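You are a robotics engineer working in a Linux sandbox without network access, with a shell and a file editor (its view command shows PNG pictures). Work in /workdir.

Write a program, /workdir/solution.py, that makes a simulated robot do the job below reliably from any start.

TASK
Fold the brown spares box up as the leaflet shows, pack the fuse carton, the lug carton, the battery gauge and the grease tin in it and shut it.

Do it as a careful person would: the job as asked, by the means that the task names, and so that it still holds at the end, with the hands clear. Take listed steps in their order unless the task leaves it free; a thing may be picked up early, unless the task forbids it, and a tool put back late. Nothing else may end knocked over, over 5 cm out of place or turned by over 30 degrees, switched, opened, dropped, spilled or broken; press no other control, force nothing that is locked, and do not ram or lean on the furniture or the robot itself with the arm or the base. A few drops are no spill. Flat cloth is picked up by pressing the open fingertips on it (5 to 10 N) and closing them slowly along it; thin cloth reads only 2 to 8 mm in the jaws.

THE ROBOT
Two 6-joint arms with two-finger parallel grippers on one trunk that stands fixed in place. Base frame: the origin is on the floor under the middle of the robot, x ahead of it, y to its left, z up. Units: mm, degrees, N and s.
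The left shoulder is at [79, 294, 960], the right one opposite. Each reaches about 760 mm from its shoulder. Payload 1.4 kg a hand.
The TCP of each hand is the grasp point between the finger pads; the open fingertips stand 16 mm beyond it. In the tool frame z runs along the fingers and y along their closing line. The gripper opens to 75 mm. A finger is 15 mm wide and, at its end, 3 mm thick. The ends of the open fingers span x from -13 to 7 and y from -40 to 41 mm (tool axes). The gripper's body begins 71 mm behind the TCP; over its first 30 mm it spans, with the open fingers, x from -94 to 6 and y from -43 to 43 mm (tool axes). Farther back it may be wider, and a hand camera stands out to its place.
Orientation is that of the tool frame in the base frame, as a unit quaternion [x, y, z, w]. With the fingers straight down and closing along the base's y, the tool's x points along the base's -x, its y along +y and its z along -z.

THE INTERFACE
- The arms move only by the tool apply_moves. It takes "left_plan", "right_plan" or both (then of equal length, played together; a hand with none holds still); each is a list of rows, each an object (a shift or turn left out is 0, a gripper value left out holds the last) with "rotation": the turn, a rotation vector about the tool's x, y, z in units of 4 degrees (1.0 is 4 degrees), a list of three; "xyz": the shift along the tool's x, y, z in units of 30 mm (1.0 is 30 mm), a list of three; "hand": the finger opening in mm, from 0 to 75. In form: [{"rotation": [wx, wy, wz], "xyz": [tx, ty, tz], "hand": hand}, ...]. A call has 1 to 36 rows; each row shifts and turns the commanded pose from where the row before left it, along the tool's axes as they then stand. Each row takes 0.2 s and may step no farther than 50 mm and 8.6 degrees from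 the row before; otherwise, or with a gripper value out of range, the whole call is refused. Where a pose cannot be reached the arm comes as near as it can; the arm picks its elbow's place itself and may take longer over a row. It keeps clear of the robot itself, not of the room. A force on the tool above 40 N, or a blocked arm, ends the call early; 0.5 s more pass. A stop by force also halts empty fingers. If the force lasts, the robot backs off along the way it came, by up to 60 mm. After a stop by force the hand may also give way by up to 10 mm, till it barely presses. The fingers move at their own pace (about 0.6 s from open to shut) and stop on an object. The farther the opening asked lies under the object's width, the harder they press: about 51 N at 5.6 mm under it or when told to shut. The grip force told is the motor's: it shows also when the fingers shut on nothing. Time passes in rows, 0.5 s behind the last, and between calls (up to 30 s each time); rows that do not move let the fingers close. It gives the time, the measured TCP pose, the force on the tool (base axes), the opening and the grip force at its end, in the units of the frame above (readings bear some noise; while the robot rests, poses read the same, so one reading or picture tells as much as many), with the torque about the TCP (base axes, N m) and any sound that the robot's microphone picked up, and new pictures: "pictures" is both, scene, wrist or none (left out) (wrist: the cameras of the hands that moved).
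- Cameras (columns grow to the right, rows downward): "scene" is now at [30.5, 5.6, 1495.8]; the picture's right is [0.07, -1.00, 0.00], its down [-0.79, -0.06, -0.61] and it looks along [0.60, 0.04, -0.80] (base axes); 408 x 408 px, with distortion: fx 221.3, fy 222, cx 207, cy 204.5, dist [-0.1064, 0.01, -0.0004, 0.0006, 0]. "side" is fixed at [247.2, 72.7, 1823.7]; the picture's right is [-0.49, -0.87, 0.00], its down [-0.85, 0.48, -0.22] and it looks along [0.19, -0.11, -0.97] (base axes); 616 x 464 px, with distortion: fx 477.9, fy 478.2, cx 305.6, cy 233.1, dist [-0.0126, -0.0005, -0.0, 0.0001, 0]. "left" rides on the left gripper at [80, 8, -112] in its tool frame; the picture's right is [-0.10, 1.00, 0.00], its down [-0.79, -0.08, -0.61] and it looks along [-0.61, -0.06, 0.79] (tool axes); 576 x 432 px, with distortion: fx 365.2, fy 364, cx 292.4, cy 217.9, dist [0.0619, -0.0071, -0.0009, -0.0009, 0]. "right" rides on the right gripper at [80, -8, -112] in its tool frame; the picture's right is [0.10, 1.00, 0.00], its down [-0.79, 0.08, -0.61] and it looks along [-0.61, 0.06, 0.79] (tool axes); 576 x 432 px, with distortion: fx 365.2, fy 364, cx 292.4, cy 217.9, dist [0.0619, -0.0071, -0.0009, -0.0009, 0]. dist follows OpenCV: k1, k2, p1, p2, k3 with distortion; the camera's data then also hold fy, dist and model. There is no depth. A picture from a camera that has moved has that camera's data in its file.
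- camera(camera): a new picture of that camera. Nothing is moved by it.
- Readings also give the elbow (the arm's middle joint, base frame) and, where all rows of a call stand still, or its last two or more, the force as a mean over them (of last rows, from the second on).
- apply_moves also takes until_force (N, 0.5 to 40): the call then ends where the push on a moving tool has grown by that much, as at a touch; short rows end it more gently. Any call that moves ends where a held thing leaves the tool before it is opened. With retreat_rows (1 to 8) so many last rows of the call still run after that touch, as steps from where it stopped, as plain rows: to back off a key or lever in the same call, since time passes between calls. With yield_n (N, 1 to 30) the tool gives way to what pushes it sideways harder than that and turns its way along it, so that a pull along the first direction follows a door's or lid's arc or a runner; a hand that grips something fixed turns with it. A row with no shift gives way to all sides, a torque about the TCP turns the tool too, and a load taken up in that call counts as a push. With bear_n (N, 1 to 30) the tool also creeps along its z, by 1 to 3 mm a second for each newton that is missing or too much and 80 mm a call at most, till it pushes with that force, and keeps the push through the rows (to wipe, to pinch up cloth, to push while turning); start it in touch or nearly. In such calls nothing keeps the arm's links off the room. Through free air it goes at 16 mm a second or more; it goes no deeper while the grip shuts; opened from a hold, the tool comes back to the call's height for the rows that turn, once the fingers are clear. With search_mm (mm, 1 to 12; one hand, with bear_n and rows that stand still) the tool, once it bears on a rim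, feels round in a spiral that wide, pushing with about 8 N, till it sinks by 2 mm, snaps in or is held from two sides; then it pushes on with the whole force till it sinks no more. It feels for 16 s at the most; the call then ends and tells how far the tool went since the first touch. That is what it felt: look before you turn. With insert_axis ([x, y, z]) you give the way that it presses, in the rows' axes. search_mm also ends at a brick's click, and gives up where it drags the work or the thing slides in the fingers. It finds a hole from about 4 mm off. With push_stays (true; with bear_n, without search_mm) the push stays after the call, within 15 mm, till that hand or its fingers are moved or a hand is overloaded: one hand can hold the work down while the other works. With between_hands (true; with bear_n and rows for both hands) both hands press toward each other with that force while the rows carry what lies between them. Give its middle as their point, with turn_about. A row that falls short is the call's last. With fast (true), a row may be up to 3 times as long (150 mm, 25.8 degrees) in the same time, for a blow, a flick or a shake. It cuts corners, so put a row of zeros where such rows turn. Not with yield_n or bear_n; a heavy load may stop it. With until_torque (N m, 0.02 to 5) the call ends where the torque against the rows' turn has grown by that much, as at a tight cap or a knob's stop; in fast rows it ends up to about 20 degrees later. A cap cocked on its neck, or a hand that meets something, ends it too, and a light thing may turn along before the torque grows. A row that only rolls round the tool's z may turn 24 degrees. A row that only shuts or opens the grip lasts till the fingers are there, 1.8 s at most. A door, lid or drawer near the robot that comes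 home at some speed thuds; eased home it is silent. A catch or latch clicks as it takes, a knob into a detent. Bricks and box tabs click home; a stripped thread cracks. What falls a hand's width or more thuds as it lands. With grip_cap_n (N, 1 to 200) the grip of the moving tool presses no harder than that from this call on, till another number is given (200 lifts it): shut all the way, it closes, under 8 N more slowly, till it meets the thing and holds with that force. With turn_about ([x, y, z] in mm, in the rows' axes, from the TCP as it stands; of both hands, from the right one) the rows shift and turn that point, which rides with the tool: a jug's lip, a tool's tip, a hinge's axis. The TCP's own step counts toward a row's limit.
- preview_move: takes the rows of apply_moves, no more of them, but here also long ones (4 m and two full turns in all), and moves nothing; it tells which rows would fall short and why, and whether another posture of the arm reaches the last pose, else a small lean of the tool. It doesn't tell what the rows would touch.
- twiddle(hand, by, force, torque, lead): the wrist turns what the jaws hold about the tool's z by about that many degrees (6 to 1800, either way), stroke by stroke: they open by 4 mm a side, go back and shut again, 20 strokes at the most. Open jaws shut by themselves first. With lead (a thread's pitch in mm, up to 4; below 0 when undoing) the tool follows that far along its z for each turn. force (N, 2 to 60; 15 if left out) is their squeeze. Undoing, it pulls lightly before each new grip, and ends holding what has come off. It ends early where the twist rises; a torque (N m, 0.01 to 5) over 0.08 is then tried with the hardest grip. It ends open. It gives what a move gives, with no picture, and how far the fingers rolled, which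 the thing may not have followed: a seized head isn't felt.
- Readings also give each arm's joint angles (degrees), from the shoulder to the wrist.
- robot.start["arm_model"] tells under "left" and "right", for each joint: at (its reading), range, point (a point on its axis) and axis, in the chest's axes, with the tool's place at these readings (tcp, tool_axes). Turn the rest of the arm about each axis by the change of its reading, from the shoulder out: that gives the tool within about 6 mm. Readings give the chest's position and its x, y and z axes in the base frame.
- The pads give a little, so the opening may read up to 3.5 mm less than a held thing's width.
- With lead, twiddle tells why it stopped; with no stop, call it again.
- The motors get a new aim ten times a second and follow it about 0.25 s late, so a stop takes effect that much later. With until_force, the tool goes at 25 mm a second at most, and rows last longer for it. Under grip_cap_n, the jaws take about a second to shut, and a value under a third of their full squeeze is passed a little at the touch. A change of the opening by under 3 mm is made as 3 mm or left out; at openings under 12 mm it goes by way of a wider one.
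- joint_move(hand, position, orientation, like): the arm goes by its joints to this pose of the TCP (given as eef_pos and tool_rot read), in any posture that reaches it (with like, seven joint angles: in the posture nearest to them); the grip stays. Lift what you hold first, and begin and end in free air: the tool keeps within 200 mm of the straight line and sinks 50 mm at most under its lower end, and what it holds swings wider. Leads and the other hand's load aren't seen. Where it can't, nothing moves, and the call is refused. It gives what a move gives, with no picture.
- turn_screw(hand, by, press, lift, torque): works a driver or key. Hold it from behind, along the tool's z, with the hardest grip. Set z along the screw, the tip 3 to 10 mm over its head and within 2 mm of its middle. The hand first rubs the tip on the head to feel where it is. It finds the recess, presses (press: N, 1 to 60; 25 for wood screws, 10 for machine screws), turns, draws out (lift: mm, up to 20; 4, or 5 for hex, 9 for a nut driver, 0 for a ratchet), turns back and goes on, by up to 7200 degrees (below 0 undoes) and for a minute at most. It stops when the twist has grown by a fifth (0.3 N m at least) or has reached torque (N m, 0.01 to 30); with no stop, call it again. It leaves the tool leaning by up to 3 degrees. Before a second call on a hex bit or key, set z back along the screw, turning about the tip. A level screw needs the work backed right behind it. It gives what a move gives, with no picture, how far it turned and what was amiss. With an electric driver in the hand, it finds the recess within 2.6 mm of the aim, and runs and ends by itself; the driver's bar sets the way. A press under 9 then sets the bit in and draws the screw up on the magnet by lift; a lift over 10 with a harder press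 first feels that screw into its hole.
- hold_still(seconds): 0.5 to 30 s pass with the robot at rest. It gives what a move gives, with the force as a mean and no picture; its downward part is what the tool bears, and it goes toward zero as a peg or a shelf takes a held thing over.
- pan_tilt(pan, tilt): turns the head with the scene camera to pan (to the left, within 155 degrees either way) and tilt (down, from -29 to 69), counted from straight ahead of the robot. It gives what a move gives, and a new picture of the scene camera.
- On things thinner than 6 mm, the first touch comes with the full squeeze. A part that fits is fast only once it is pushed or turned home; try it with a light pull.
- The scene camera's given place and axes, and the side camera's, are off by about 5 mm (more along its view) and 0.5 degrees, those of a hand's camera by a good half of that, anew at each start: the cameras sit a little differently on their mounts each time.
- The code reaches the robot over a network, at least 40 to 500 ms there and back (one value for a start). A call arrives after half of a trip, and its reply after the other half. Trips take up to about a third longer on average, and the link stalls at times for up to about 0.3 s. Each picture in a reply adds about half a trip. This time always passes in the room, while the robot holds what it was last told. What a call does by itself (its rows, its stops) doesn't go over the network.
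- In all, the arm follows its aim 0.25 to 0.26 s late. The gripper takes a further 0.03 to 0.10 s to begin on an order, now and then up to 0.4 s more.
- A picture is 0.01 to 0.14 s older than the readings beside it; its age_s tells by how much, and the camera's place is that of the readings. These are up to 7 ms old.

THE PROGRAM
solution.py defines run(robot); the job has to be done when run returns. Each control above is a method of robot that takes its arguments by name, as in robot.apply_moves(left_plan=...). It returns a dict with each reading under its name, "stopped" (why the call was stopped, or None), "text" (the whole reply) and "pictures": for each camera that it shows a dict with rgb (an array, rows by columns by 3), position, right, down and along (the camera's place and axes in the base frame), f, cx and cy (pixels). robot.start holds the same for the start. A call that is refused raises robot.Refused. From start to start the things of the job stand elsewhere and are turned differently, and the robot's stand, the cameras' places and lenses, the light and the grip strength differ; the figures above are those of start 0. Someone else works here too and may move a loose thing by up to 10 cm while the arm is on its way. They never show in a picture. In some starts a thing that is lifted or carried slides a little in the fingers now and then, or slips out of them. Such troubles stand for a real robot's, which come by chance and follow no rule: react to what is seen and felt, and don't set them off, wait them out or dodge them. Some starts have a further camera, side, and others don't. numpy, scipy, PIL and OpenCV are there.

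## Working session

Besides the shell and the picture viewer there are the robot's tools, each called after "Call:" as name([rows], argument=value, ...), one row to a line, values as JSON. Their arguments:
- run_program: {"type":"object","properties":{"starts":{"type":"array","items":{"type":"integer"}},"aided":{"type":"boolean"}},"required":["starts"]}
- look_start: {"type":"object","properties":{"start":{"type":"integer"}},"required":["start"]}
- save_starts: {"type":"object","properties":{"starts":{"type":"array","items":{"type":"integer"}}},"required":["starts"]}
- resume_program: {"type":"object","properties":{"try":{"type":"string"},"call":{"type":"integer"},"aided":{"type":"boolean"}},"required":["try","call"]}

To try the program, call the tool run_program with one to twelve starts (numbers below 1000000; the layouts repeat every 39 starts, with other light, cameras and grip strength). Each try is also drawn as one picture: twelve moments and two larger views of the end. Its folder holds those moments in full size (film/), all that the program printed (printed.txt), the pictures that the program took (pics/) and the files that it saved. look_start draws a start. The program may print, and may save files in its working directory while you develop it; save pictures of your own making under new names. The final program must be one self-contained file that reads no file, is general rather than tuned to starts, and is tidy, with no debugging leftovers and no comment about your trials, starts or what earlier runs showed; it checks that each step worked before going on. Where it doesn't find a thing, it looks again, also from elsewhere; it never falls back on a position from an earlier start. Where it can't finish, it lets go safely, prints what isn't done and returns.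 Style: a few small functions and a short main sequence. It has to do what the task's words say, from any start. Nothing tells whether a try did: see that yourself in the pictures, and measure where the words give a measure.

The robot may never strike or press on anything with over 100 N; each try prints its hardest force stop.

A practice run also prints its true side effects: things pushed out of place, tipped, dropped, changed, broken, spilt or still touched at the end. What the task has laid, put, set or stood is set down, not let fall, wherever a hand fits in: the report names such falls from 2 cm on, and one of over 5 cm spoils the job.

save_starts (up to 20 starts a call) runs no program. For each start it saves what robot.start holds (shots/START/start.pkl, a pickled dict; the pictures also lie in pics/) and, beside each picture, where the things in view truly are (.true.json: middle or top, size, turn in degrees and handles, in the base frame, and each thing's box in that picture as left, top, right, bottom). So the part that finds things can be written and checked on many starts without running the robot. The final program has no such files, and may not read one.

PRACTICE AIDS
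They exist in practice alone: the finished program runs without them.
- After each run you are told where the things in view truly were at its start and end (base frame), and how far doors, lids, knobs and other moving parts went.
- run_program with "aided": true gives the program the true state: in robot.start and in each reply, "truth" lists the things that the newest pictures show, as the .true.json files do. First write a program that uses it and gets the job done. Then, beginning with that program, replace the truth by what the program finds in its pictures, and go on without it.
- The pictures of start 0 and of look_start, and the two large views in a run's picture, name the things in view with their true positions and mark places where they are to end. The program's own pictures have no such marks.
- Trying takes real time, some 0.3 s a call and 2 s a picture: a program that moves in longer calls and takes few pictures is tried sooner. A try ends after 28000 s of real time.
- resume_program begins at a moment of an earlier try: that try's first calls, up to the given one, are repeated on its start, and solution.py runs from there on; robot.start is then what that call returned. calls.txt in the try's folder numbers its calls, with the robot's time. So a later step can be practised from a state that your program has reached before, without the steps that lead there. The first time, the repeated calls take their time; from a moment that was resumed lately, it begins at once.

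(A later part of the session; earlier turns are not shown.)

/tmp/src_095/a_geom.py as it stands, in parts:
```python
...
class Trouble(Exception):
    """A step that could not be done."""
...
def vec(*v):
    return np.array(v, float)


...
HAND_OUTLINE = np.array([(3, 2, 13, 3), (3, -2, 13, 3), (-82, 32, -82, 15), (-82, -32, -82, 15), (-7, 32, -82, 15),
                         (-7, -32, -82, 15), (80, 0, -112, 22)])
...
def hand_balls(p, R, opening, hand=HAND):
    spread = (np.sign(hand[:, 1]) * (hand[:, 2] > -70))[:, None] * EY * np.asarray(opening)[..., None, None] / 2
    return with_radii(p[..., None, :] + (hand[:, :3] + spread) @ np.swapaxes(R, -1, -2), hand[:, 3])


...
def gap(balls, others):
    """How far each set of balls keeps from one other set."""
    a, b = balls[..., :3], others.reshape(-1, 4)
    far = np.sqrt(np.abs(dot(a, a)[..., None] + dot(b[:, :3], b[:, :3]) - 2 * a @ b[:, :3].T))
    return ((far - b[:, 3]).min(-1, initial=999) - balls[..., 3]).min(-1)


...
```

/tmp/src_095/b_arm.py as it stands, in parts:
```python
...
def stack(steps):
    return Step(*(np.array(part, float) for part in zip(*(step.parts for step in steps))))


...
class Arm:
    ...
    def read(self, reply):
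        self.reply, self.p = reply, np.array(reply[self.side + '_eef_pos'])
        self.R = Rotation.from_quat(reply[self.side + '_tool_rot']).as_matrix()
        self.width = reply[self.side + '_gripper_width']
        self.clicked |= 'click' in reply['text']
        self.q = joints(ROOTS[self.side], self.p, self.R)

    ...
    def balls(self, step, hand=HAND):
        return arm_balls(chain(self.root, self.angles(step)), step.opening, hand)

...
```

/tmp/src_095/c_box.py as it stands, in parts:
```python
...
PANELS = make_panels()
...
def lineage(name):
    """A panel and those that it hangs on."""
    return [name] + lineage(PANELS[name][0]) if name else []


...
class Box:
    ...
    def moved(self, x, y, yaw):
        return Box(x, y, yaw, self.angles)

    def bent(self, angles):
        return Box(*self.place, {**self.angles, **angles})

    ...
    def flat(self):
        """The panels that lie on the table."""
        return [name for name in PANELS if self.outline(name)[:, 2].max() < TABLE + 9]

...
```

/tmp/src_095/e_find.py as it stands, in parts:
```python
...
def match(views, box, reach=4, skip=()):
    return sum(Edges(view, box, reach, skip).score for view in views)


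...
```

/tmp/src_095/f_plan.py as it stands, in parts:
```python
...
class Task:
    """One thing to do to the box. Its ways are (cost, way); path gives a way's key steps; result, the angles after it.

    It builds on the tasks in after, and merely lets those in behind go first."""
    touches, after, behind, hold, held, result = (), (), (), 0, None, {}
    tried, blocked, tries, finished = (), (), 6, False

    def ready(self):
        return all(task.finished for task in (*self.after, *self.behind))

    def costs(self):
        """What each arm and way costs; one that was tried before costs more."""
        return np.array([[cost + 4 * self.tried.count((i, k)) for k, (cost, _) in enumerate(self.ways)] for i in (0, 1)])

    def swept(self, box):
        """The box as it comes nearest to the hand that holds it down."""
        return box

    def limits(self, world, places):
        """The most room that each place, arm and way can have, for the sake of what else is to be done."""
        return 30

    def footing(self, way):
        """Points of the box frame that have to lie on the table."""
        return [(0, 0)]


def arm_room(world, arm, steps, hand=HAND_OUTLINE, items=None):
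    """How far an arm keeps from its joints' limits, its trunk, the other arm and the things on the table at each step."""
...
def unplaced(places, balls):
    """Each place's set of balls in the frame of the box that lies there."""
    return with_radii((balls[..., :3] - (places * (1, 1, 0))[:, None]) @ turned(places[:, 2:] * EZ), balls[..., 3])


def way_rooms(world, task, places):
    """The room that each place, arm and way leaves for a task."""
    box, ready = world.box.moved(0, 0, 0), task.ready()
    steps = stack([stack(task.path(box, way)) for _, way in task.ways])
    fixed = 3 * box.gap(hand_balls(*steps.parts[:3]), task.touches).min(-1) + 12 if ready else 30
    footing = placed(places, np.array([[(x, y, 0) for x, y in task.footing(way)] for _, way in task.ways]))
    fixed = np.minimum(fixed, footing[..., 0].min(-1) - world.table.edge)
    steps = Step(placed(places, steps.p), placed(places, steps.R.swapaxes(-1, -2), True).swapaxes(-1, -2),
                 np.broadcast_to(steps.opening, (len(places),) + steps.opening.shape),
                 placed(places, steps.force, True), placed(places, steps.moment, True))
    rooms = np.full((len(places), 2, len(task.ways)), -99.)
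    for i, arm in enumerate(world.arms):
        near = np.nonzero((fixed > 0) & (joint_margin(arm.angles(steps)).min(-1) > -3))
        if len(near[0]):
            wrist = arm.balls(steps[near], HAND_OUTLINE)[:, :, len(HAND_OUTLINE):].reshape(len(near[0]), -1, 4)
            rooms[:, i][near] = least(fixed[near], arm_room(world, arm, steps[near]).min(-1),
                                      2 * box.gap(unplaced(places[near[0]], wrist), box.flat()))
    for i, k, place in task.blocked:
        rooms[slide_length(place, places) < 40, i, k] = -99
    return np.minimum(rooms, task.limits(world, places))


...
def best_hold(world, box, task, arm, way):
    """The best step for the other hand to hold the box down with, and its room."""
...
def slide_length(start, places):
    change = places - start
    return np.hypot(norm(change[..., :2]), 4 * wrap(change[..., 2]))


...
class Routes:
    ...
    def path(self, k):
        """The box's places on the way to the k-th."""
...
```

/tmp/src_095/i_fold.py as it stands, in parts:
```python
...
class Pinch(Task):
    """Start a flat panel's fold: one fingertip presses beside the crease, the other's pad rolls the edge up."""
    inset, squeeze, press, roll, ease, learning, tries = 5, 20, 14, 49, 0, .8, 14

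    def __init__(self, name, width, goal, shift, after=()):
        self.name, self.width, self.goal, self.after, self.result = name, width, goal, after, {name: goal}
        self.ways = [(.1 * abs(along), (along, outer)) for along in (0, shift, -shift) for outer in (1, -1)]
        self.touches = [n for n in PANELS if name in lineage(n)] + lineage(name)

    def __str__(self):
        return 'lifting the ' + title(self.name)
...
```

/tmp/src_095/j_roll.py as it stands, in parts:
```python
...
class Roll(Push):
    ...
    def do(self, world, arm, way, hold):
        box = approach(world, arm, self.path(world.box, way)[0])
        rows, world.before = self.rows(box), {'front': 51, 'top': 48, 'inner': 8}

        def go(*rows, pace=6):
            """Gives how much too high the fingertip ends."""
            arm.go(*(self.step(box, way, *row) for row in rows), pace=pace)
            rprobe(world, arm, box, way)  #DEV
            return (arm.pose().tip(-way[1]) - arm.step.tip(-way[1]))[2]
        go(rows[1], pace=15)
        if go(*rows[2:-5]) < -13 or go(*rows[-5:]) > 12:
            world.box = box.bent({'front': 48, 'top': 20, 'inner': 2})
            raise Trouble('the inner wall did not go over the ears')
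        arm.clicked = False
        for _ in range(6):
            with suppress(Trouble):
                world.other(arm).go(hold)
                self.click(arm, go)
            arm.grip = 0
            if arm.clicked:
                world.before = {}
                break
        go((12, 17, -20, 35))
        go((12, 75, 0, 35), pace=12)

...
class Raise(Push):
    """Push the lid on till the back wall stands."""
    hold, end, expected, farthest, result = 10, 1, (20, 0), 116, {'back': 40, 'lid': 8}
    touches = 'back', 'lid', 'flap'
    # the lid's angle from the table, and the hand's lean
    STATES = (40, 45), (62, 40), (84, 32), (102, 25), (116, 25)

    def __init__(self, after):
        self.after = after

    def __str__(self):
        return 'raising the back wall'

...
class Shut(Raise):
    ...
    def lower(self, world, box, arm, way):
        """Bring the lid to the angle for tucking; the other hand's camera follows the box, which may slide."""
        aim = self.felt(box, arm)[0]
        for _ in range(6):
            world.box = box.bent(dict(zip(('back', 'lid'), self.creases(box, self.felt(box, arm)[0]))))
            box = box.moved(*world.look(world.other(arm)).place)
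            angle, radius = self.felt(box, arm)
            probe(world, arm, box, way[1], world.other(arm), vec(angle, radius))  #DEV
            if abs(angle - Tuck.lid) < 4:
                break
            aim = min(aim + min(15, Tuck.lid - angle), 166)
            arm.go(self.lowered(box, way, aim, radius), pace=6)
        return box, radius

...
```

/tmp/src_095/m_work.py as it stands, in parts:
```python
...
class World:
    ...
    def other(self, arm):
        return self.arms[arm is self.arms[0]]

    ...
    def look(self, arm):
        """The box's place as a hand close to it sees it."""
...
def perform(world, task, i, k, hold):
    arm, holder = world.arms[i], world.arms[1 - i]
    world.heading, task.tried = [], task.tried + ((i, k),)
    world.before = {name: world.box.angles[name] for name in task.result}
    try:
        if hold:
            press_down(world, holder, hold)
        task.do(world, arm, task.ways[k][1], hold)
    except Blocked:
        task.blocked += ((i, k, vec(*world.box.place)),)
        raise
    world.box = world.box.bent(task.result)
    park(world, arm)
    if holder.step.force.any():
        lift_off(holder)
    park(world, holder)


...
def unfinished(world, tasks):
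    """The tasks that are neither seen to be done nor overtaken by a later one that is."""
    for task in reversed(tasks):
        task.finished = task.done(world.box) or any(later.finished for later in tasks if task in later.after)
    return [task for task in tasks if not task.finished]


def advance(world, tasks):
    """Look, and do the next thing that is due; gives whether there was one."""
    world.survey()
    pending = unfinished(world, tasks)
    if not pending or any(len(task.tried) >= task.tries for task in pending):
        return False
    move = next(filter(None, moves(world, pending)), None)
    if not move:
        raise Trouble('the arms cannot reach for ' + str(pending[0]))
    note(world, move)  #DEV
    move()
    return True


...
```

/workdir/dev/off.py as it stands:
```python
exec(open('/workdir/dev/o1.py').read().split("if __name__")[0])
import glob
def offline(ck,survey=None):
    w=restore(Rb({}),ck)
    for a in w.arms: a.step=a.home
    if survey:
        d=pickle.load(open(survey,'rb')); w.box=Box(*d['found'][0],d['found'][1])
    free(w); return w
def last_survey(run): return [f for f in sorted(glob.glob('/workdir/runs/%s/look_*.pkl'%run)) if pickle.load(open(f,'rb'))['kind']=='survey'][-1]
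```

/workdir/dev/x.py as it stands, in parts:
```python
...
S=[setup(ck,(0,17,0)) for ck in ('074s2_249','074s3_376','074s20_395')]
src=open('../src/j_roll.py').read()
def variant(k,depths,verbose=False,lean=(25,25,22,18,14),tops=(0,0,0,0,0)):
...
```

View /workdir/runs/095_start78/film.png

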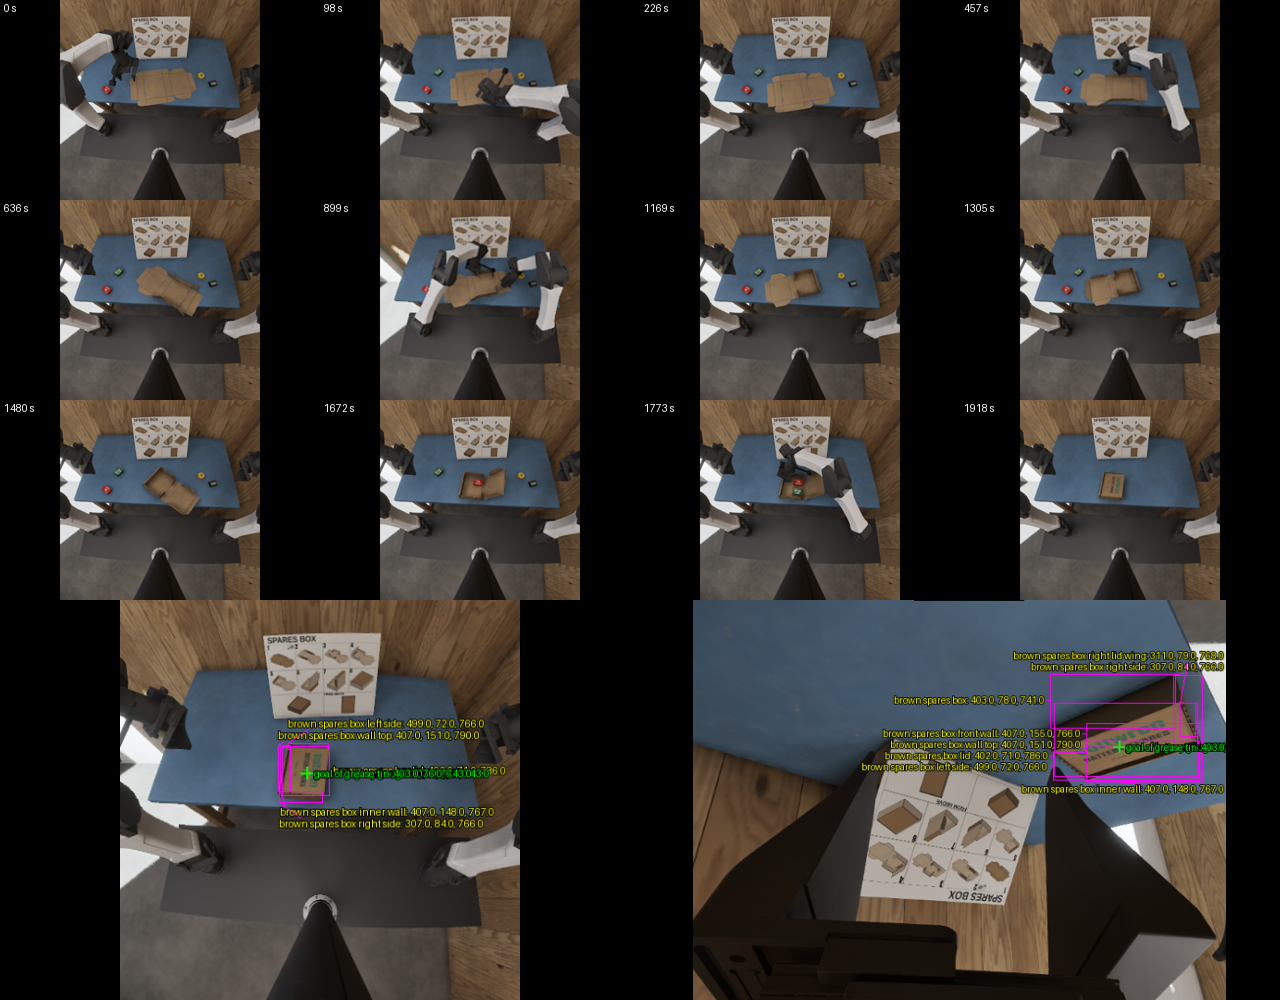

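```bash
cd /workdir
ls runs/095_start79 runs/095_start79/pics | head -20; ls runs/095_start79/pics | tail -12;  ls runs/095_start89/pics | tail -50 | tr '\n' ' '; cat dev/mm.py; tail -3 runs/095_start79/calls.txt | cut -c1-300
```

```text
runs/095_start79:
calls.txt
film
film.png
pics
printed.txt
solution.py

runs/095_start79/pics:
000_left.json
000_left.png
000_right.json
000_right.png
000_scene.json
000_scene.png
000_side.json
000_side.png
002_scene.json
002_scene.png
003_scene.json
682_left.json
682_left.png
683_right.json
683_right.png
686_right.json
686_right.png
697_scene.json
697_scene.png
698_left.json
698_left.png
699_right.json
699_right.png
882_right.json 882_right.png 883_scene.json 883_scene.png 884_left.json 884_left.png 885_right.json 885_right.png 886_scene.json 886_scene.png 887_left.json 887_left.png 888_right.json 888_right.png 889_scene.json 889_scene.png 890_left.json 890_left.png 891_right.json 891_right.png 892_scene.json 892_scene.png 893_left.json 893_left.png 894_right.json 894_right.png 895_scene.json 895_scene.png 896_left.json 896_left.png 897_right.json 897_right.png 898_scene.json 898_scene.png 899_left.json 899_left.png 900_right.json 900_right.png 901_scene.json 901_scene.png 902_left.json 902_left.png 903_right.json 903_right.png 904_scene.json 904_scene.png 905_left.json 905_left.png 906_right.json 906_right.png import sys,glob,cv2,numpy as np,os
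# mm.py run first last cams cols [scale]  : pictures whose call number lies in the range
a=sys.argv[1:]; run=glob.glob(f'/workdir/runs/{a[0]}')[0]; fs=sorted(glob.glob(f'{run}/pics/*.png'),key=lambda f:int(os.path.basename(f).split('_')[0]))
fs=[f for f in fs if int(a[1])<=int(os.path.basename(f).split('_')[0])<=int(a[2]) and any(c in os.path.basename(f) for c in a[3].split(','))]
cols=int(a[4]); sc=float(a[5]) if len(a)>5 else 1; ims=[]
for f in fs:
    im=cv2.imread(f)
    if len(a)>9 and ('scene' in f or 'side' in f): im=cv2.resize(im[int(a[6]):int(a[7]),int(a[8]):int(a[9])],None,fx=2.2,fy=2.2,interpolation=cv2.INTER_CUBIC)
    im=cv2.resize(im,None,fx=sc,fy=sc,interpolation=cv2.INTER_CUBIC if sc>1 else cv2.INTER_AREA); cv2.putText(im,os.path.basename(f)[:-4],(2,12),0,.45,(0,255,255),1); ims.append(im)
h=max(i.shape[0] for i in ims);w=max(i.shape[1] for i in ims)
ims=[cv2.copyMakeBorder(i,0,h-i.shape[0],0,w-i.shape[1],0) for i in ims]
while len(ims)%cols: ims.append(ims[0]*0)
cv2.imwrite('/tmp/m.png',np.vstack([np.hstack(ims[i:i+cols]) for i in range(0,len(ims),cols)])); print([os.path.basename(f) for f in fs])
656 1464.8 s camera
657 1464.9 s camera
658 1465.0 s camera
```

```bash
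cd /workdir; python3 dev/mm.py 095_start79 430 699 scene 6 0.65 120 290 130 310 | cut -c1-600; cp /tmp/m.png /tmp/m1.png; python3 dev/mm.py 095_start79 600 699 left,right 5 0.5 | cut -c1-600
```

```text
['455_scene.png', '469_scene.png', '483_scene.png', '497_scene.png', '511_scene.png', '525_scene.png', '539_scene.png', '553_scene.png', '567_scene.png', '581_scene.png', '595_scene.png', '609_scene.png', '623_scene.png', '637_scene.png', '653_scene.png', '667_scene.png', '681_scene.png', '697_scene.png']
['610_left.png', '611_right.png', '613_right.png', '624_left.png', '625_right.png', '627_right.png', '638_left.png', '639_right.png', '642_right.png', '654_left.png', '655_right.png', '657_right.png', '668_left.png', '669_right.png', '671_right.png', '682_left.png', '683_right.png', '686_right.png', '698_left.png', '699_right.png']
```

View /tmp/m1.png

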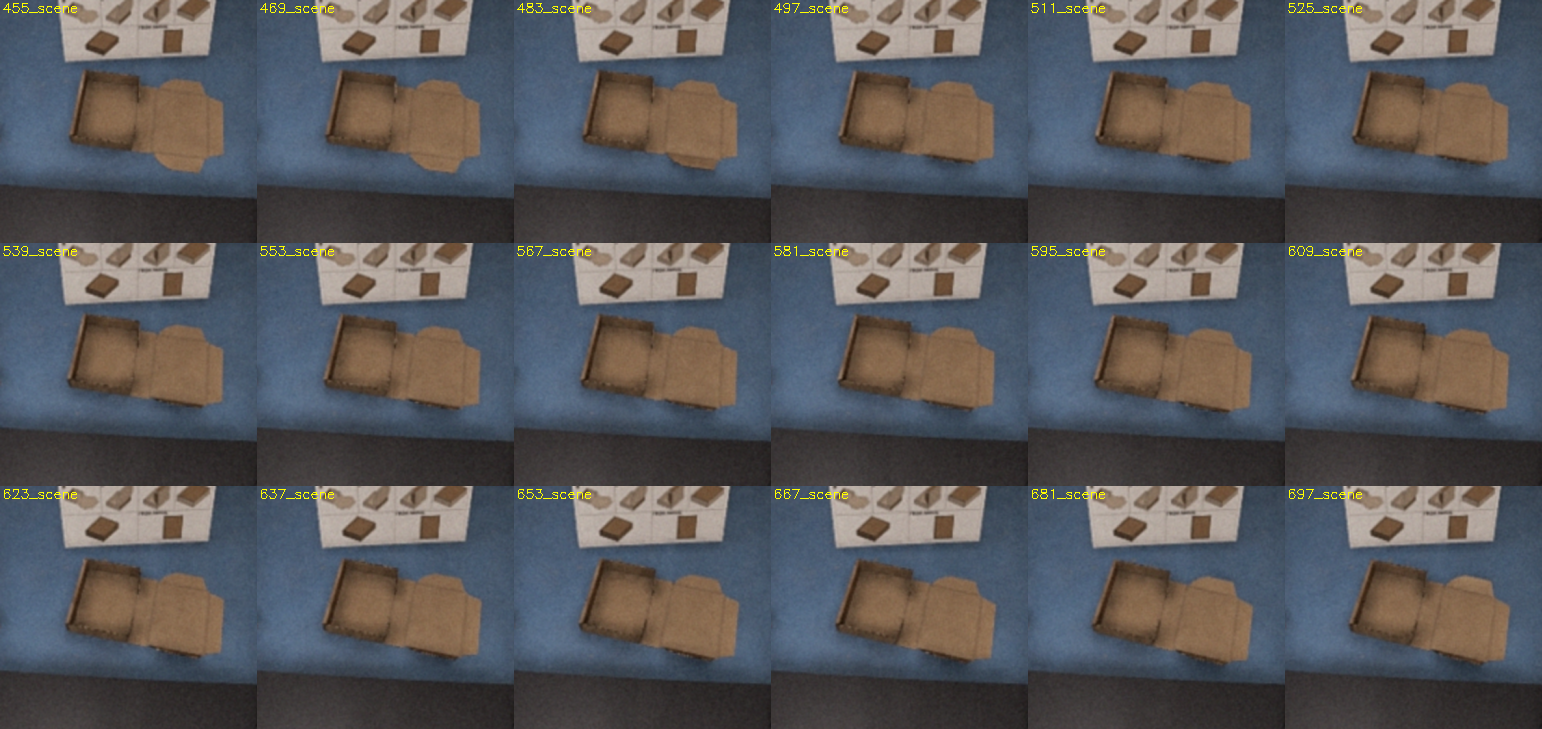

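View /tmp/m.png

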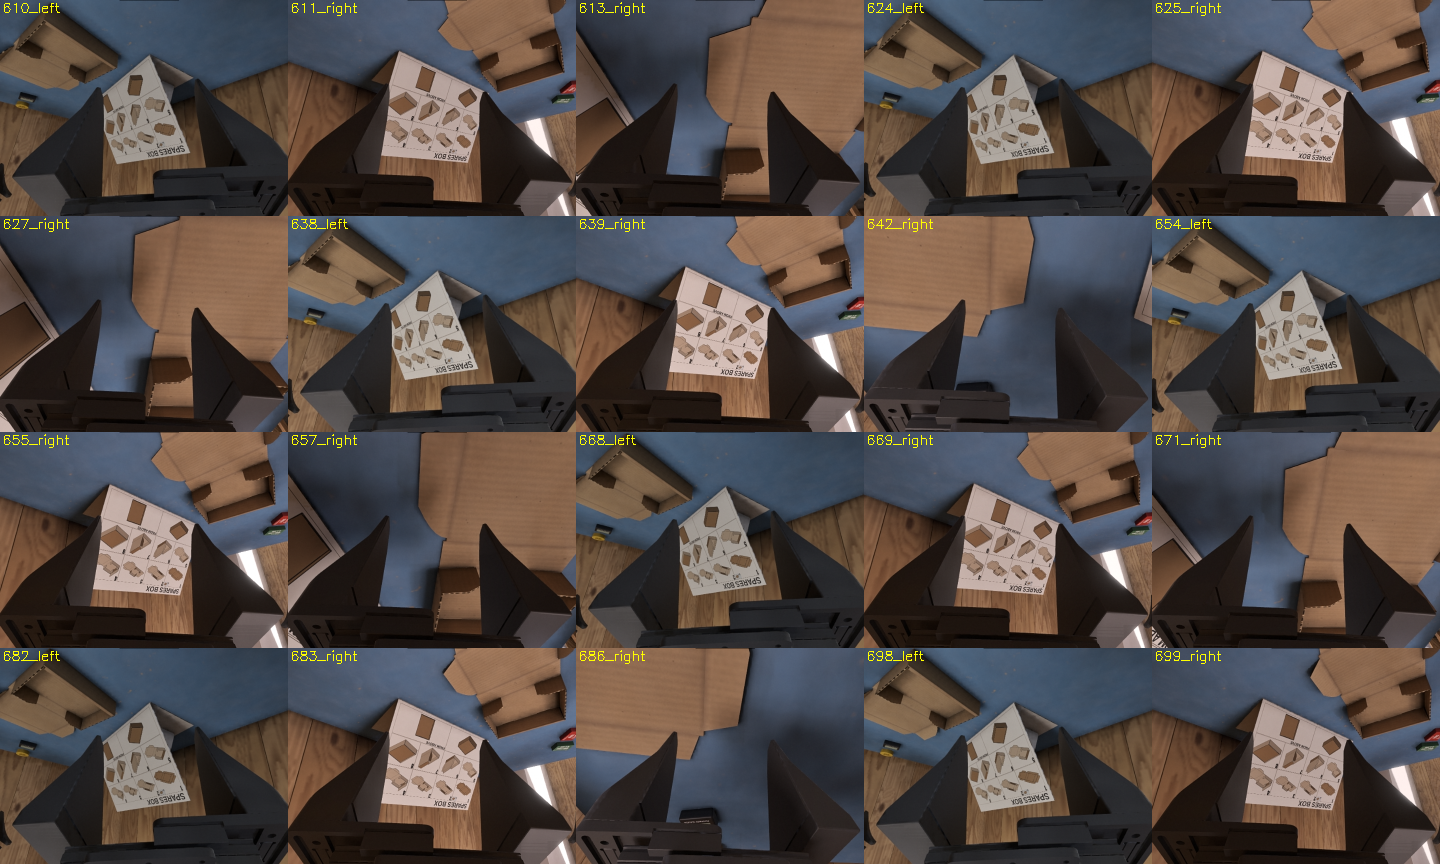

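```bash
cd /workdir; python3 dev/mm.py 095_start89 835 873 left,right,scene 4 0.6 100 300 110 330 | cut -c1-600; cp /tmp/m.png /tmp/m1.png
```

```text
['840_right.png', '842_scene.png', '843_left.png', '844_right.png', '846_right.png', '850_left.png', '857_right.png', '859_right.png', '861_right.png', '862_scene.png', '871_scene.png', '872_left.png', '873_right.png']
```

View /tmp/m1.png

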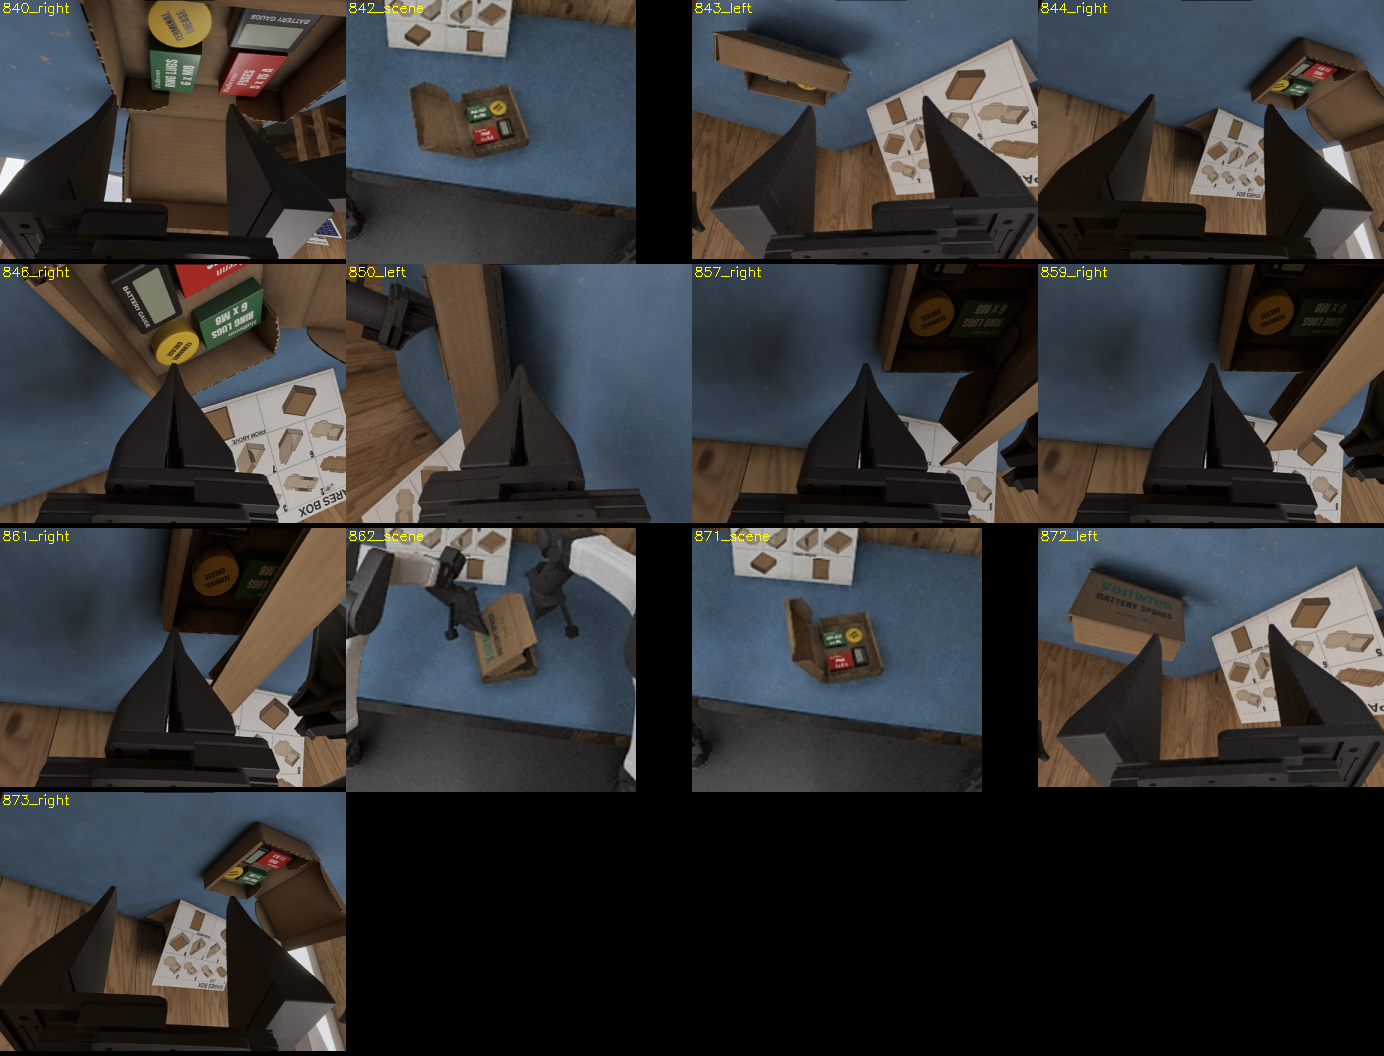

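```bash
cd /workdir/dev; export OMP_NUM_THREADS=1; for s in 58 60 63 68 70 71 73 75 76 77; do ./q 094 $s 80 2>/dev/null | grep 'shutting' | sed "s/^/$s /"; done 2>/dev/null | head; cd ..; for s in 58 60 63 68 70 71 73 75 76 77; do dev/q 094 $s 80 | grep 'shutting' | sed "s/^/$s /"; done; cd dev; cat > d73.py <<'EOF'
exec(open('off.py').read())
import sys
for ck in sys.argv[1:]:
    w=offline(ck); P=unfinished(w,TASKS); t=TASKS[-1]; b0=w.box
    for back,lid in ((39,8),(47,20),(50,35),(55,45)):
        box=w.box=b0.bent({'back':back,'lid':lid}); rooms=way_rooms(w,t,vec(*box.place)[None])[0]
        i,k=np.unravel_index(rooms.argmax(),rooms.shape); arm=w.arms[i]; way=t.ways[k][1]
        steps=stack(t.path(box,way)); fixed=3*box.gap(hand_balls(*steps.parts[:3]),t.touches)+12
        wrist=2*box.gap(arm.balls(steps,HAND_OUTLINE)[:,len(HAND_OUTLINE):],box.flat())
        print(ck,back,lid,'room %.0f'%rooms.max(),'lim',t.limits(w,vec(*box.place)[None]).ravel().round(),'fixed %.0f'%fixed.min(),'wrist %.0f'%wrist.min(),'arm',arm_room(w,arm,steps).round(),'hold %.0f'%best_hold(w,box,t,arm,way)[1])
EOF
```

```text
58 792 t1958 shutting the lid l [ 0 1 -15] [ 32 -24 22.] L0,1 L0,1 L0,2
60 816 t1986 shutting the lid r [ 0 -1 15] [ 32 -24 22.] L-1,1 L1,1 L1,0
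63 891 t2356 shutting the lid r [ 0 -1 0] [ 32 -24 22.] L5,1 L5,1? L5,1
68 777 t1971 shutting the lid r [ 0 -1 0] [ 32 -24 22.] L1,0 L1,4 L0,0
70 746 t1727 shutting the lid r [ 0 -1 15] [ 32 -24 22.] L0,-1 L0,2 L-1,-1
71 749 t1838 shutting the lid r [ 0 -1 0] [-32 -24 22.] L-2,-2 L-2,1 L-3,-1
73 723 t1714 shutting the lid l [0 1 0] [-32 -24 22.] L0,2 L0,2 L-2,2
75 780 t2035 shutting the lid l [ 0 1 -15] [-46 -36 22.] L-1,5 L-1,5 L-2,2
76 747 t1874 shutting the lid l [ 0 1 -15] [ 46 -24 22.] L0,1 L2,2 L0,1
77 794 t1930 shutting the lid l [ 0 1 -15] [ 32 -24 22.] L0,1 L0,1 L-1,1
58 792 t1958 shutting the lid l [ 0 1 -15] [ 32 -24 22.] L0,1 L0,1 L0,2
60 816 t1986 shutting the lid r [ 0 -1 15] [ 32 -24 22.] L-1,1 L1,1 L1,0
63 891 t2356 shutting the lid r [ 0 -1 0] [ 32 -24 22.] L5,1 L5,1? L5,1
68 777 t1971 shutting the lid r [ 0 -1 0] [ 32 -24 22.] L1,0 L1,4 L0,0
70 746 t1727 shutting the lid r [ 0 -1 15] [ 32 -24 22.] L0,-1 L0,2 L-1,-1
71 749 t1838 shutting the lid r [ 0 -1 0] [-32 -24 22.] L-2,-2 L-2,1 L-3,-1
73 723 t1714 shutting the lid l [0 1 0] [-32 -24 22.] L0,2 L0,2 L-2,2
75 780 t2035 shutting the lid l [ 0 1 -15] [-46 -36 22.] L-1,5 L-1,5 L-2,2
76 747 t1874 shutting the lid l [ 0 1 -15] [ 46 -24 22.] L0,1 L2,2 L0,1
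77 794 t1930 shutting the lid l [ 0 1 -15] [ 32 -24 22.] L0,1 L0,1 L-1,1
```

```bash
cd /workdir/dev; export OMP_NUM_THREADS=1; python3 d73.py 094s58_792 094s60_816 094s73_723 094s76_747
```

```text
094s58_792 39 8 room 22 lim [30. -9.] fixed 82 wrist 57 arm [30. 30. 30. 30. 30. 30. 30. 30. 30. 30. 30. 30. 30. 22.] hold 16
094s58_792 47 20 room -15 lim [30. -9.] fixed 144 wrist -15 arm [30. 30. 30. 30. 30. 30. 30. 30. 30. 27. 23. 12.  2.] hold 19
094s58_792 50 35 room -40 lim [30. -9.] fixed 148 wrist -40 arm [ 30.  30.  30.  30.  30.  13.  11.   2.  -8. -15. -28. -25.] hold 19
094s58_792 55 45 room 2 lim [30. -9.] fixed 144 wrist 2 arm [30. 30. 30. 30. 30. 30. 30. 28. 23. 12.  2.] hold 19
094s60_816 39 8 room 19 lim [12. 30.] fixed 83 wrist 57 arm [27. 30. 30. 30. 30. 30. 30. 30. 30. 30. 30. 30. 28. 19.] hold 20
094s60_816 47 20 room -10 lim [12. 30.] fixed 142 wrist -10 arm [30. 30. 30. 30. 30. 30. 30. 30. 30. 30. 30. 28. 16.] hold 20
094s60_816 50 35 room -42 lim [12. 30.] fixed 148 wrist -42 arm [30. 30. 30. 30. 30. 30. 30. 30. 30. 30. 22.  8.] hold 26
094s60_816 55 45 room 8 lim [12. 30.] fixed 148 wrist 27 arm [30. 30. 30. 30. 30. 30. 30. 30. 30. 22.  8.] hold 27
094s73_723 39 8 room 17 lim [30.  8.] fixed 137 wrist 84 arm [30. 30. 30. 30. 30. 30. 30. 30. 30. 30. 30. 30. 28. 17.] hold 17
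094s73_723 47 20 room -23 lim [30.  8.] fixed 137 wrist -23 arm [30. 30. 30. 30. 30. 30. 30. 30. 30. 30. 30. 28. 17.] hold 24
094s73_723 50 35 room -36 lim [30.  8.] fixed 148 wrist -36 arm [30. 30. 30. 30. 30. 30. 30. 30. 30. 30. 23. 10.] hold 25
094s73_723 55 45 room 10 lim [30.  8.] fixed 148 wrist 28 arm [30. 30. 30. 30. 30. 30. 30. 30. 30. 23. 10.] hold 24
094s76_747 39 8 room 21 lim [ 30. -12.] fixed 82 wrist 57 arm [29. 30. 30. 30. 30. 30. 30. 30. 30. 30. 30. 30. 30. 21.] hold 13
094s76_747 47 20 room -8 lim [ 30. -12.] fixed 146 wrist -8 arm [30. 30. 30. 30. 30. 30. 30. 30. 30. 30. 30. 25. 18.] hold 19
094s76_747 50 35 room -46 lim [ 30. -12.] fixed 148 wrist -46 arm [ 30.  30.  30.  30.  30.  13.  11.   1.  -4.  -4. -10. -15.] hold 19
094s76_747 55 45 room 2 lim [ 30. -12.] fixed 146 wrist 2 arm [30. 30. 30. 30. 30. 30. 30. 29. 29. 25. 18.] hold 19
```

```bash
cd /workdir; cat dev/q; python3 - <<'EOF'
import glob,re,collections
C=collections.Counter(); 
for f in sorted(glob.glob('/workdir/runs/09[0-4]_start*/printed.txt')):
    L=[l for l in open(f) if re.match(r'\d+ t\d+ DO lifting',l)]
    n=collections.Counter(re.match(r'\d+ t\d+ DO lifting the ([a-z ]+?) [lr] \[',l)[1] for l in L)
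    for k,v in n.items():
        C[k.split()[-1],v]+=1
        if v>=4 and k!='top':
            print(f.split('/')[-2])
            for l in L:
                if 'the '+k+' ' in l: print('   ',re.sub(r'\d+ t\d+ DO lifting the ','',l.strip())[:130])
print(sorted(C.items()))
EOF
```

```text
#!/bin/bash
# q RUN START [width]
/workdir/dev/p ${3:-170} $1_start$2 | grep -v '^ *File\|^ *\^\|^ *~\|^ *[a-z_]*(.*)$\|Traceback\|try: trial\|assert count\|^left 1\|^right 1' | sed 's/DO //; s/lifting the/P/; s/folding the/F/; s/again: a move was cut short: stopped in row [0-9]* ([a-z]* hand): the force[^[]*/AGAIN /; s/stopped in row/row/; s/\. / /g'
090_start14
    right side r [0 1]  L0,-3 w50>21 d0>-4 [] {rs=4}
    right side r [24  1]  L0,-2 w46>24 d-3>-5 [365,-21,157 rs=3]
    right side r [24  1]  L0,-3 w46>43 d-4>-2 [rs=5] {rs=25}
    right side r [24  1]  L1,-3 w41>30 d-2>-2 [rs=25] {rs=42}
091_start16
    right side r [24 -1]  L4,2 w40>6 d-5>-5 [376,-28,-8]
    right side r [24 -1]  L3,2 w42>39 d-2>1 [372,-26,-9] {rs=15}
    right side r [24 -1]  L2,2 w43>33 d3>3 [365,-23,-9 rs=18] {rs=26}
    right side r [24 -1]  L1,2 w36>29 d-0>-0 [358,-20,-9 rs=30] {rs=35}
092_start63
    right wing l [0 1]  L-1,1 w36>0 d-4>-5 [] {rbe=90}
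    right wing l [15  1]  L-1,1 w38>12 d-2>-5 [385,-32,3] {e-4,-1,-1 rbe=90}
    right wing l [-15   1]  L-2,2 w36>0 d-3>-5 [rw=10] {e-4,0,-0 rbe=90}
    right wing l [0 1]  L-2,2 w38>34 d-1>-3 [rw=32] {e-4,-0,-1 rbe=90}
092_start63
    left wing l [ 0 -1]  L-2,0 w36>15 d-3>-5 [] {rbe=95 rs=96}
    left wing l [-15  -1]  L-2,0 w36>14 d-3>-5 [] {rbe=95 rs=96}
    left wing l [-15  -1]  L-3,0 w38>15 d-2>-5 [595,17,65] {rbe=95 rs=96}
    left wing l [ 0 -1]  L-3,0 w34>6 d-4>-5 [] {rbe=95 rs=96 rw=99}
    left wing l [ 0 -1]  L-2,0 w39>13 d-1>-5 [] {rbe=95 rs=96}
    left wing l [-15  -1]  L-2,-1 w36>34 d-3>-2 [599,13,64 lw=2] {rbe=95 rs=96 lw=16}
    left wing l [ 0 -1]  L-2,0 w34>28 d-2>-1 [lw=20] {rbe=95 rs=96 rw=99 lw=37}
092_start64
    right side r [-24   1]  L-1,-1 w56>24 d8>3 []
    right side r [-24   1]  L0,0 w52>11 d4>-2 []
    right side r [-24   1]  L-1,0 w47>17 d-2>-5 [474,-45,134] {rs=5}
    right side r [-24   1]  L0,-1 w46>42 d-3>-2 [rs=29]
    right side r [-24   1]  L-1,-1 w35>2 d3>-2 [471,-42,134 rs=61]
092_start65
    left wing r [ 0 -1]  L1,2 w38>35 d1>-0 [rs=89 lw=19] {rs=94 lw=26}
    left wing r [-15  -1]  L0,3 w36>34 d2>2 [lw=26] {rs=94}
    left wing r [15 -1]  L0,3 w34>32 d-0>0 [lw=30] {rs=94}
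    left wing r [ 0 -1]  L0,2 w32>29 d-0>-1 [lw=34] {rs=94 lw=38}
092_start67
    left wing r [ 0 -1]  L0,0 w38>36 d-0>-1 [lw=18] {lw=24}
    left wing r [-15  -1]  L0,2 w36>31 d1>-0 [423,-37,170 lw=37] {lw=42}
    left wing r [15 -1]  L0,2 w32>32 d-5>-4 [lw=18] {lw=22}
    left wing r [ 0 -1]  L0,1 w35>30 d-2>-2 [lw=34]
094_start58
    right side r [ 0 -1]  L0,0 !!197 stopped in row 3 (right hand):  40 N  again: a move was cut short: stopped in row 3 (right hand):
    right side r [24 -1]  L0,2 w47>44 d2>2 [326,-49,-72 rs=18]
    right side r [-24  -1]  L0,1 w44>34 d-0>-1 [rs=37]
    right side r [ 0 -1]  L-1,1 w21>2 d3>3 [rs=61]
094_start60
    right wing l [0 1]  L3,1 w38>10 d1>-2 [rw=4]
    right wing l [15  1]  L2,1 w37>36 d0>1 [rw=24]
    right wing l [-15   1]  L2,1 w34>33 d2>2 [rw=29]
    right wing l [0 1]  L2,0 w33>31 d1>1 [rw=32]
    right wing l [15  1]  L2,0 w32>28 d-0>0 [rw=36]
094_start61
    left wing r [ 0 -1]  L0,0 w39>34 d-1>-3 [343,23,167 lw=19] {lw=23}
    left wing r [-15  -1]  L1,1 w34>34 d-3>-3 [lw=24] {lw=32}
    left wing r [15 -1]  L0,1 w35>33 d-1>-2 [lw=28] {lw=33}
    left wing r [ 0 -1]  L1,1 w33>31 d-2>-2 [lw=32] {lw=37}
    left wing l [ 0 -1]  L-2,-2 w29>3 d1>-1 [558,20,50 lw=58]
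094_start63
    right wing l [0 1]  L-1,1 w39>0 d-0>-5 [393,-24,3]
    right wing l [15  1]  L-1,1 w38>13 d-2>-5 []
    right wing l [-15   1]  L-1,2 w38>0 d-1>-5 [391,-27,4 rw=2]
    right wing l [0 1]  L-1,2 w38>35 d-2>-4 [394,-30,5 rw=19] {rw=22}
    right wing l [15  1]  L-1,1 w36>29 d0>-2 [rw=37]
094_start63
    left wing r [ 0 -1]  L1,5 w35>0 d-2>-5 []
    left wing r [15 -1]  L0,4 w38>14 d2>-2 []
    left wing r [-15  -1]  L1,5 w36>14 d-0>-3 []
    left wing r [ 0 -1]  L1,4 w36>5 d-0>-3 [449,61,153]
    left wing r [15 -1]  L0,5 w38>9 d1>-1 []
    left wing r [-15  -1]  L1,5 w40>32 d5>-0 [lw=20]
    left wing r [ 0 -1]  L0,5 w35>27 d2>1 [lw=40] {lw=36}
094_start69
    left side l [24 -1]  L-1,0 w42>21 d-5>-5 [] {ls=8}
    left side l [24 -1]  L-2,0 w45>43 d0>1 [ls=10] {ls=27}
    left side l [24 -1]  L-1,0 w39>36 d1>2 [399,123,141 ls=30]
    left side l [ 0 -1]  L0,1 w11>3 d2>2 [ls=33] {ls=59}
094_start70
    flap l [-15   1]  L3,2 w46>13 d9>4 [flap=5]
    flap l [0 1]  L2,1 w41>0 d4>-3 [412,-83,10]
    flap l [-15   1]  L3,2 w38>34 d1>2 [413,-89,10 flap=13]
    flap l [-15   1]  L2,1 w37>27 d2>1 [412,-86,10 flap=35]
094_start71
    right wing l [0 1]  L3,1 w41>19 d1>-4 [rw=4] {e4,1,-0 ls=86}
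    right wing l [-15   1]  L4,1 w38>11 d-1>-5 [] {e4,2,-0 ls=86}
    right wing l [15  1]  L3,1 w37>35 d-3>-4 [rw=23] {e4,1,-0 ls=86}
    right wing l [0 1]  L3,0 w34>31 d-2>-2 [396,-94,6 rw=40] {e4,2,0 ls=86 rw=36}
094_start75
    left wing r [ 0 -1]  L-1,0 w35>14 d-3>-5 [lw=6] {lw=11}
    left wing r [-15  -1]  L-2,1 w38>35 d0>-1 [lw=25] {lw=28}
    left wing r [15 -1]  L-1,1 w34>33 d1>1 [lw=28] {lw=32}
    left wing r [ 0 -1]  L-2,1 w33>32 d-0>-1 [lw=31]
094_start76
    right side r [0 1]  L-1,-1 w52>30 d3>-0 [] {rs=8}
    right side r [0 1]  L0,-1 w47>43 d-0>-1 [rs=8] {rs=28}
    right side r [0 1]  L-1,-1 w40>38 d-2>-1 [rs=29]
    right side r [0 1]  L-1,-1 w38>33 d-2>-2 [rs=32]
    right side r [0 1]  L-1,-1 w32>4 d1>-3 [385,-3,150 rs=35] {rs=57}
094_start77
    left wing l [ 0 -1]  L-1,0 !!490 left hand out of reach, : row 1 (row 1: the arm would meet the robot's body; short by 3.0 mm and 
    left wing l [-15  -1]  L-1,0 w44>35 d6>1 [lw=18]
    left wing l [15 -1]  L-1,1 !!518 left hand out of reach, : row 1 (row 1: the arm would meet the robot's body; short by 3.0 mm and 
    left wing l [ 0 -1]  L-1,1 w36>30 d2>1 [lw=36]
[(('flap', 2), 15), (('flap', 3), 6), (('flap', 4), 1), (('side', 1), 2), (('side', 2), 29), (('side', 3), 20), (('side', 4), 4), (('side', 5), 2), (('top', 2), 14), (('top', 3), 6), (('top', 5), 2), (('wing', 2), 21), (('wing', 3), 12), (('wing', 4), 6), (('wing', 5), 3), (('wing', 7), 2)]
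```

```bash
cd /workdir; cat > /tmp/e.py <<'EOF'
import sys; sys.path.insert(0,'/workdir/dev'); from ed import *
sub('f_plan.py',"""    touches, after, behind, hold, held, result = (), (), (), 0, None, {}
    tried, blocked, tries, finished = (), (), 6, False
""","""    touches, drives, after, behind, hold, held, result = (), [], (), (), 0, None, {}
    tried, barred, tries, finished = (), (), 8, False
""")
sub('f_plan.py',"""    It builds on the tasks in after, and merely lets those in behind go first.\"\"\"""",
"""    It builds on the tasks in after, and merely lets those in behind go first.
    The hand may meet the panels in touches; those in drives move on ahead of the wrist.\"\"\"""")
sub('f_plan.py',"box.gap(unplaced(places[near[0]], wrist), box.flat()))","box.gap(unplaced(places[near[0]], wrist), box.flat() + task.drives))")
sub('f_plan.py',"""    for i, k, place in task.blocked:
        rooms[slide_length(place, places) < 40, i, k] = -99
""","""    for i, k, place, reach in task.barred:
        rooms[slide_length(place, places) < reach, i, k] = -99
""")
sub('m_work.py',"""    arm, holder = world.arms[i], world.arms[1 - i]
    world.heading, task.tried = [], task.tried + ((i, k),)
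""","""    \"\"\"One try at a task. A way that is blocked is not taken again here, and every fifth try the arms change over.\"\"\"
    arm, holder, place = world.arms[i], world.arms[1 - i], vec(*world.box.place)
    world.heading, task.tried = [], task.tried + ((i, k),)
    if len(task.tried) % 5 == 0:
        task.barred = ((i, slice(None), place, np.inf),)
""")
sub('m_work.py',"task.blocked += ((i, k, vec(*world.box.place)),)","task.barred += ((i, k, place, 40),)")
sub('m_work.py',"""    if not move:
        raise Trouble('the arms cannot""","""    if not move:
        for task in pending:
            task.barred = ()
        raise Trouble('the arms cannot""")
sub('i_fold.py',"learning, tries = 5, 20, 14, 49, 0, .8, 14","learning, tries = 5, 20, 14, 49, 0, .8, 20")
sub('j_roll.py',"""    touches = 'back', 'lid', 'flap'
""","""    touches, drives = ('back', 'lid', 'flap'), [name for name in PANELS if 'back' in lineage(name)]
""")
sub('j_roll.py',"""            box = box.moved(*world.look(world.other(arm)).place)
""","""            with suppress(Trouble):
                box = box.moved(*world.look(world.other(arm)).place)
""")
EOF
python3 /tmp/e.py; cd dev; export OMP_NUM_THREADS=1; sed -i 's/\[:,len(HAND_OUTLINE):\],box.flat())/[:,len(HAND_OUTLINE):],box.flat()+t.drives)/' d73.py; python3 d73.py 094s58_792 094s60_816 094s73_723 094s76_747 | cut -c1-170
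```

```text
094s58_792 39 8 room 22 lim [30. -9.] fixed 82 wrist 199 arm [30. 30. 30. 30. 30. 30. 30. 30. 30. 30. 30. 30. 30. 22.] hold 16
094s58_792 47 20 room 22 lim [30. -9.] fixed 82 wrist 199 arm [30. 30. 30. 30. 30. 30. 30. 30. 30. 30. 30. 30. 22.] hold 19
094s58_792 50 35 room 22 lim [30. -9.] fixed 82 wrist 199 arm [30. 30. 30. 30. 30. 30. 30. 30. 30. 30. 30. 22.] hold 19
094s58_792 55 45 room 22 lim [30. -9.] fixed 82 wrist 199 arm [30. 30. 30. 30. 30. 30. 30. 30. 30. 30. 22.] hold 19
094s60_816 39 8 room 19 lim [12. 30.] fixed 83 wrist 199 arm [27. 30. 30. 30. 30. 30. 30. 30. 30. 30. 30. 30. 28. 19.] hold 20
094s60_816 47 20 room 19 lim [12. 30.] fixed 83 wrist 199 arm [26. 30. 30. 30. 30. 30. 30. 30. 30. 30. 30. 28. 19.] hold 20
094s60_816 50 35 room 19 lim [12. 30.] fixed 83 wrist 199 arm [26. 30. 30. 30. 30. 30. 30. 30. 30. 30. 28. 19.] hold 26
094s60_816 55 45 room 19 lim [12. 30.] fixed 83 wrist 199 arm [23. 30. 30. 30. 30. 30. 30. 30. 30. 28. 19.] hold 27
094s73_723 39 8 room 17 lim [30.  8.] fixed 137 wrist 231 arm [30. 30. 30. 30. 30. 30. 30. 30. 30. 30. 30. 30. 28. 17.] hold 17
094s73_723 47 20 room 17 lim [30.  8.] fixed 137 wrist 231 arm [30. 30. 30. 30. 30. 30. 30. 30. 30. 30. 30. 28. 17.] hold 24
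094s73_723 50 35 room 17 lim [30.  8.] fixed 137 wrist 231 arm [30. 30. 30. 30. 30. 30. 30. 30. 30. 30. 28. 17.] hold 25
094s73_723 55 45 room 17 lim [30.  8.] fixed 137 wrist 231 arm [30. 30. 30. 30. 30. 30. 30. 30. 30. 28. 17.] hold 24
094s76_747 39 8 room 21 lim [ 30. -12.] fixed 82 wrist 199 arm [29. 30. 30. 30. 30. 30. 30. 30. 30. 30. 30. 30. 30. 21.] hold 13
094s76_747 47 20 room 21 lim [ 30. -12.] fixed 82 wrist 199 arm [30. 30. 30. 30. 30. 30. 30. 30. 30. 30. 30. 30. 21.] hold 19
094s76_747 50 35 room 21 lim [ 30. -12.] fixed 82 wrist 199 arm [30. 30. 30. 30. 30. 30. 30. 30. 30. 30. 30. 21.] hold 19
094s76_747 55 45 room 21 lim [ 30. -12.] fixed 82 wrist 199 arm [30. 30. 30. 30. 30. 30. 30. 30. 30. 30. 21.] hold 19
```

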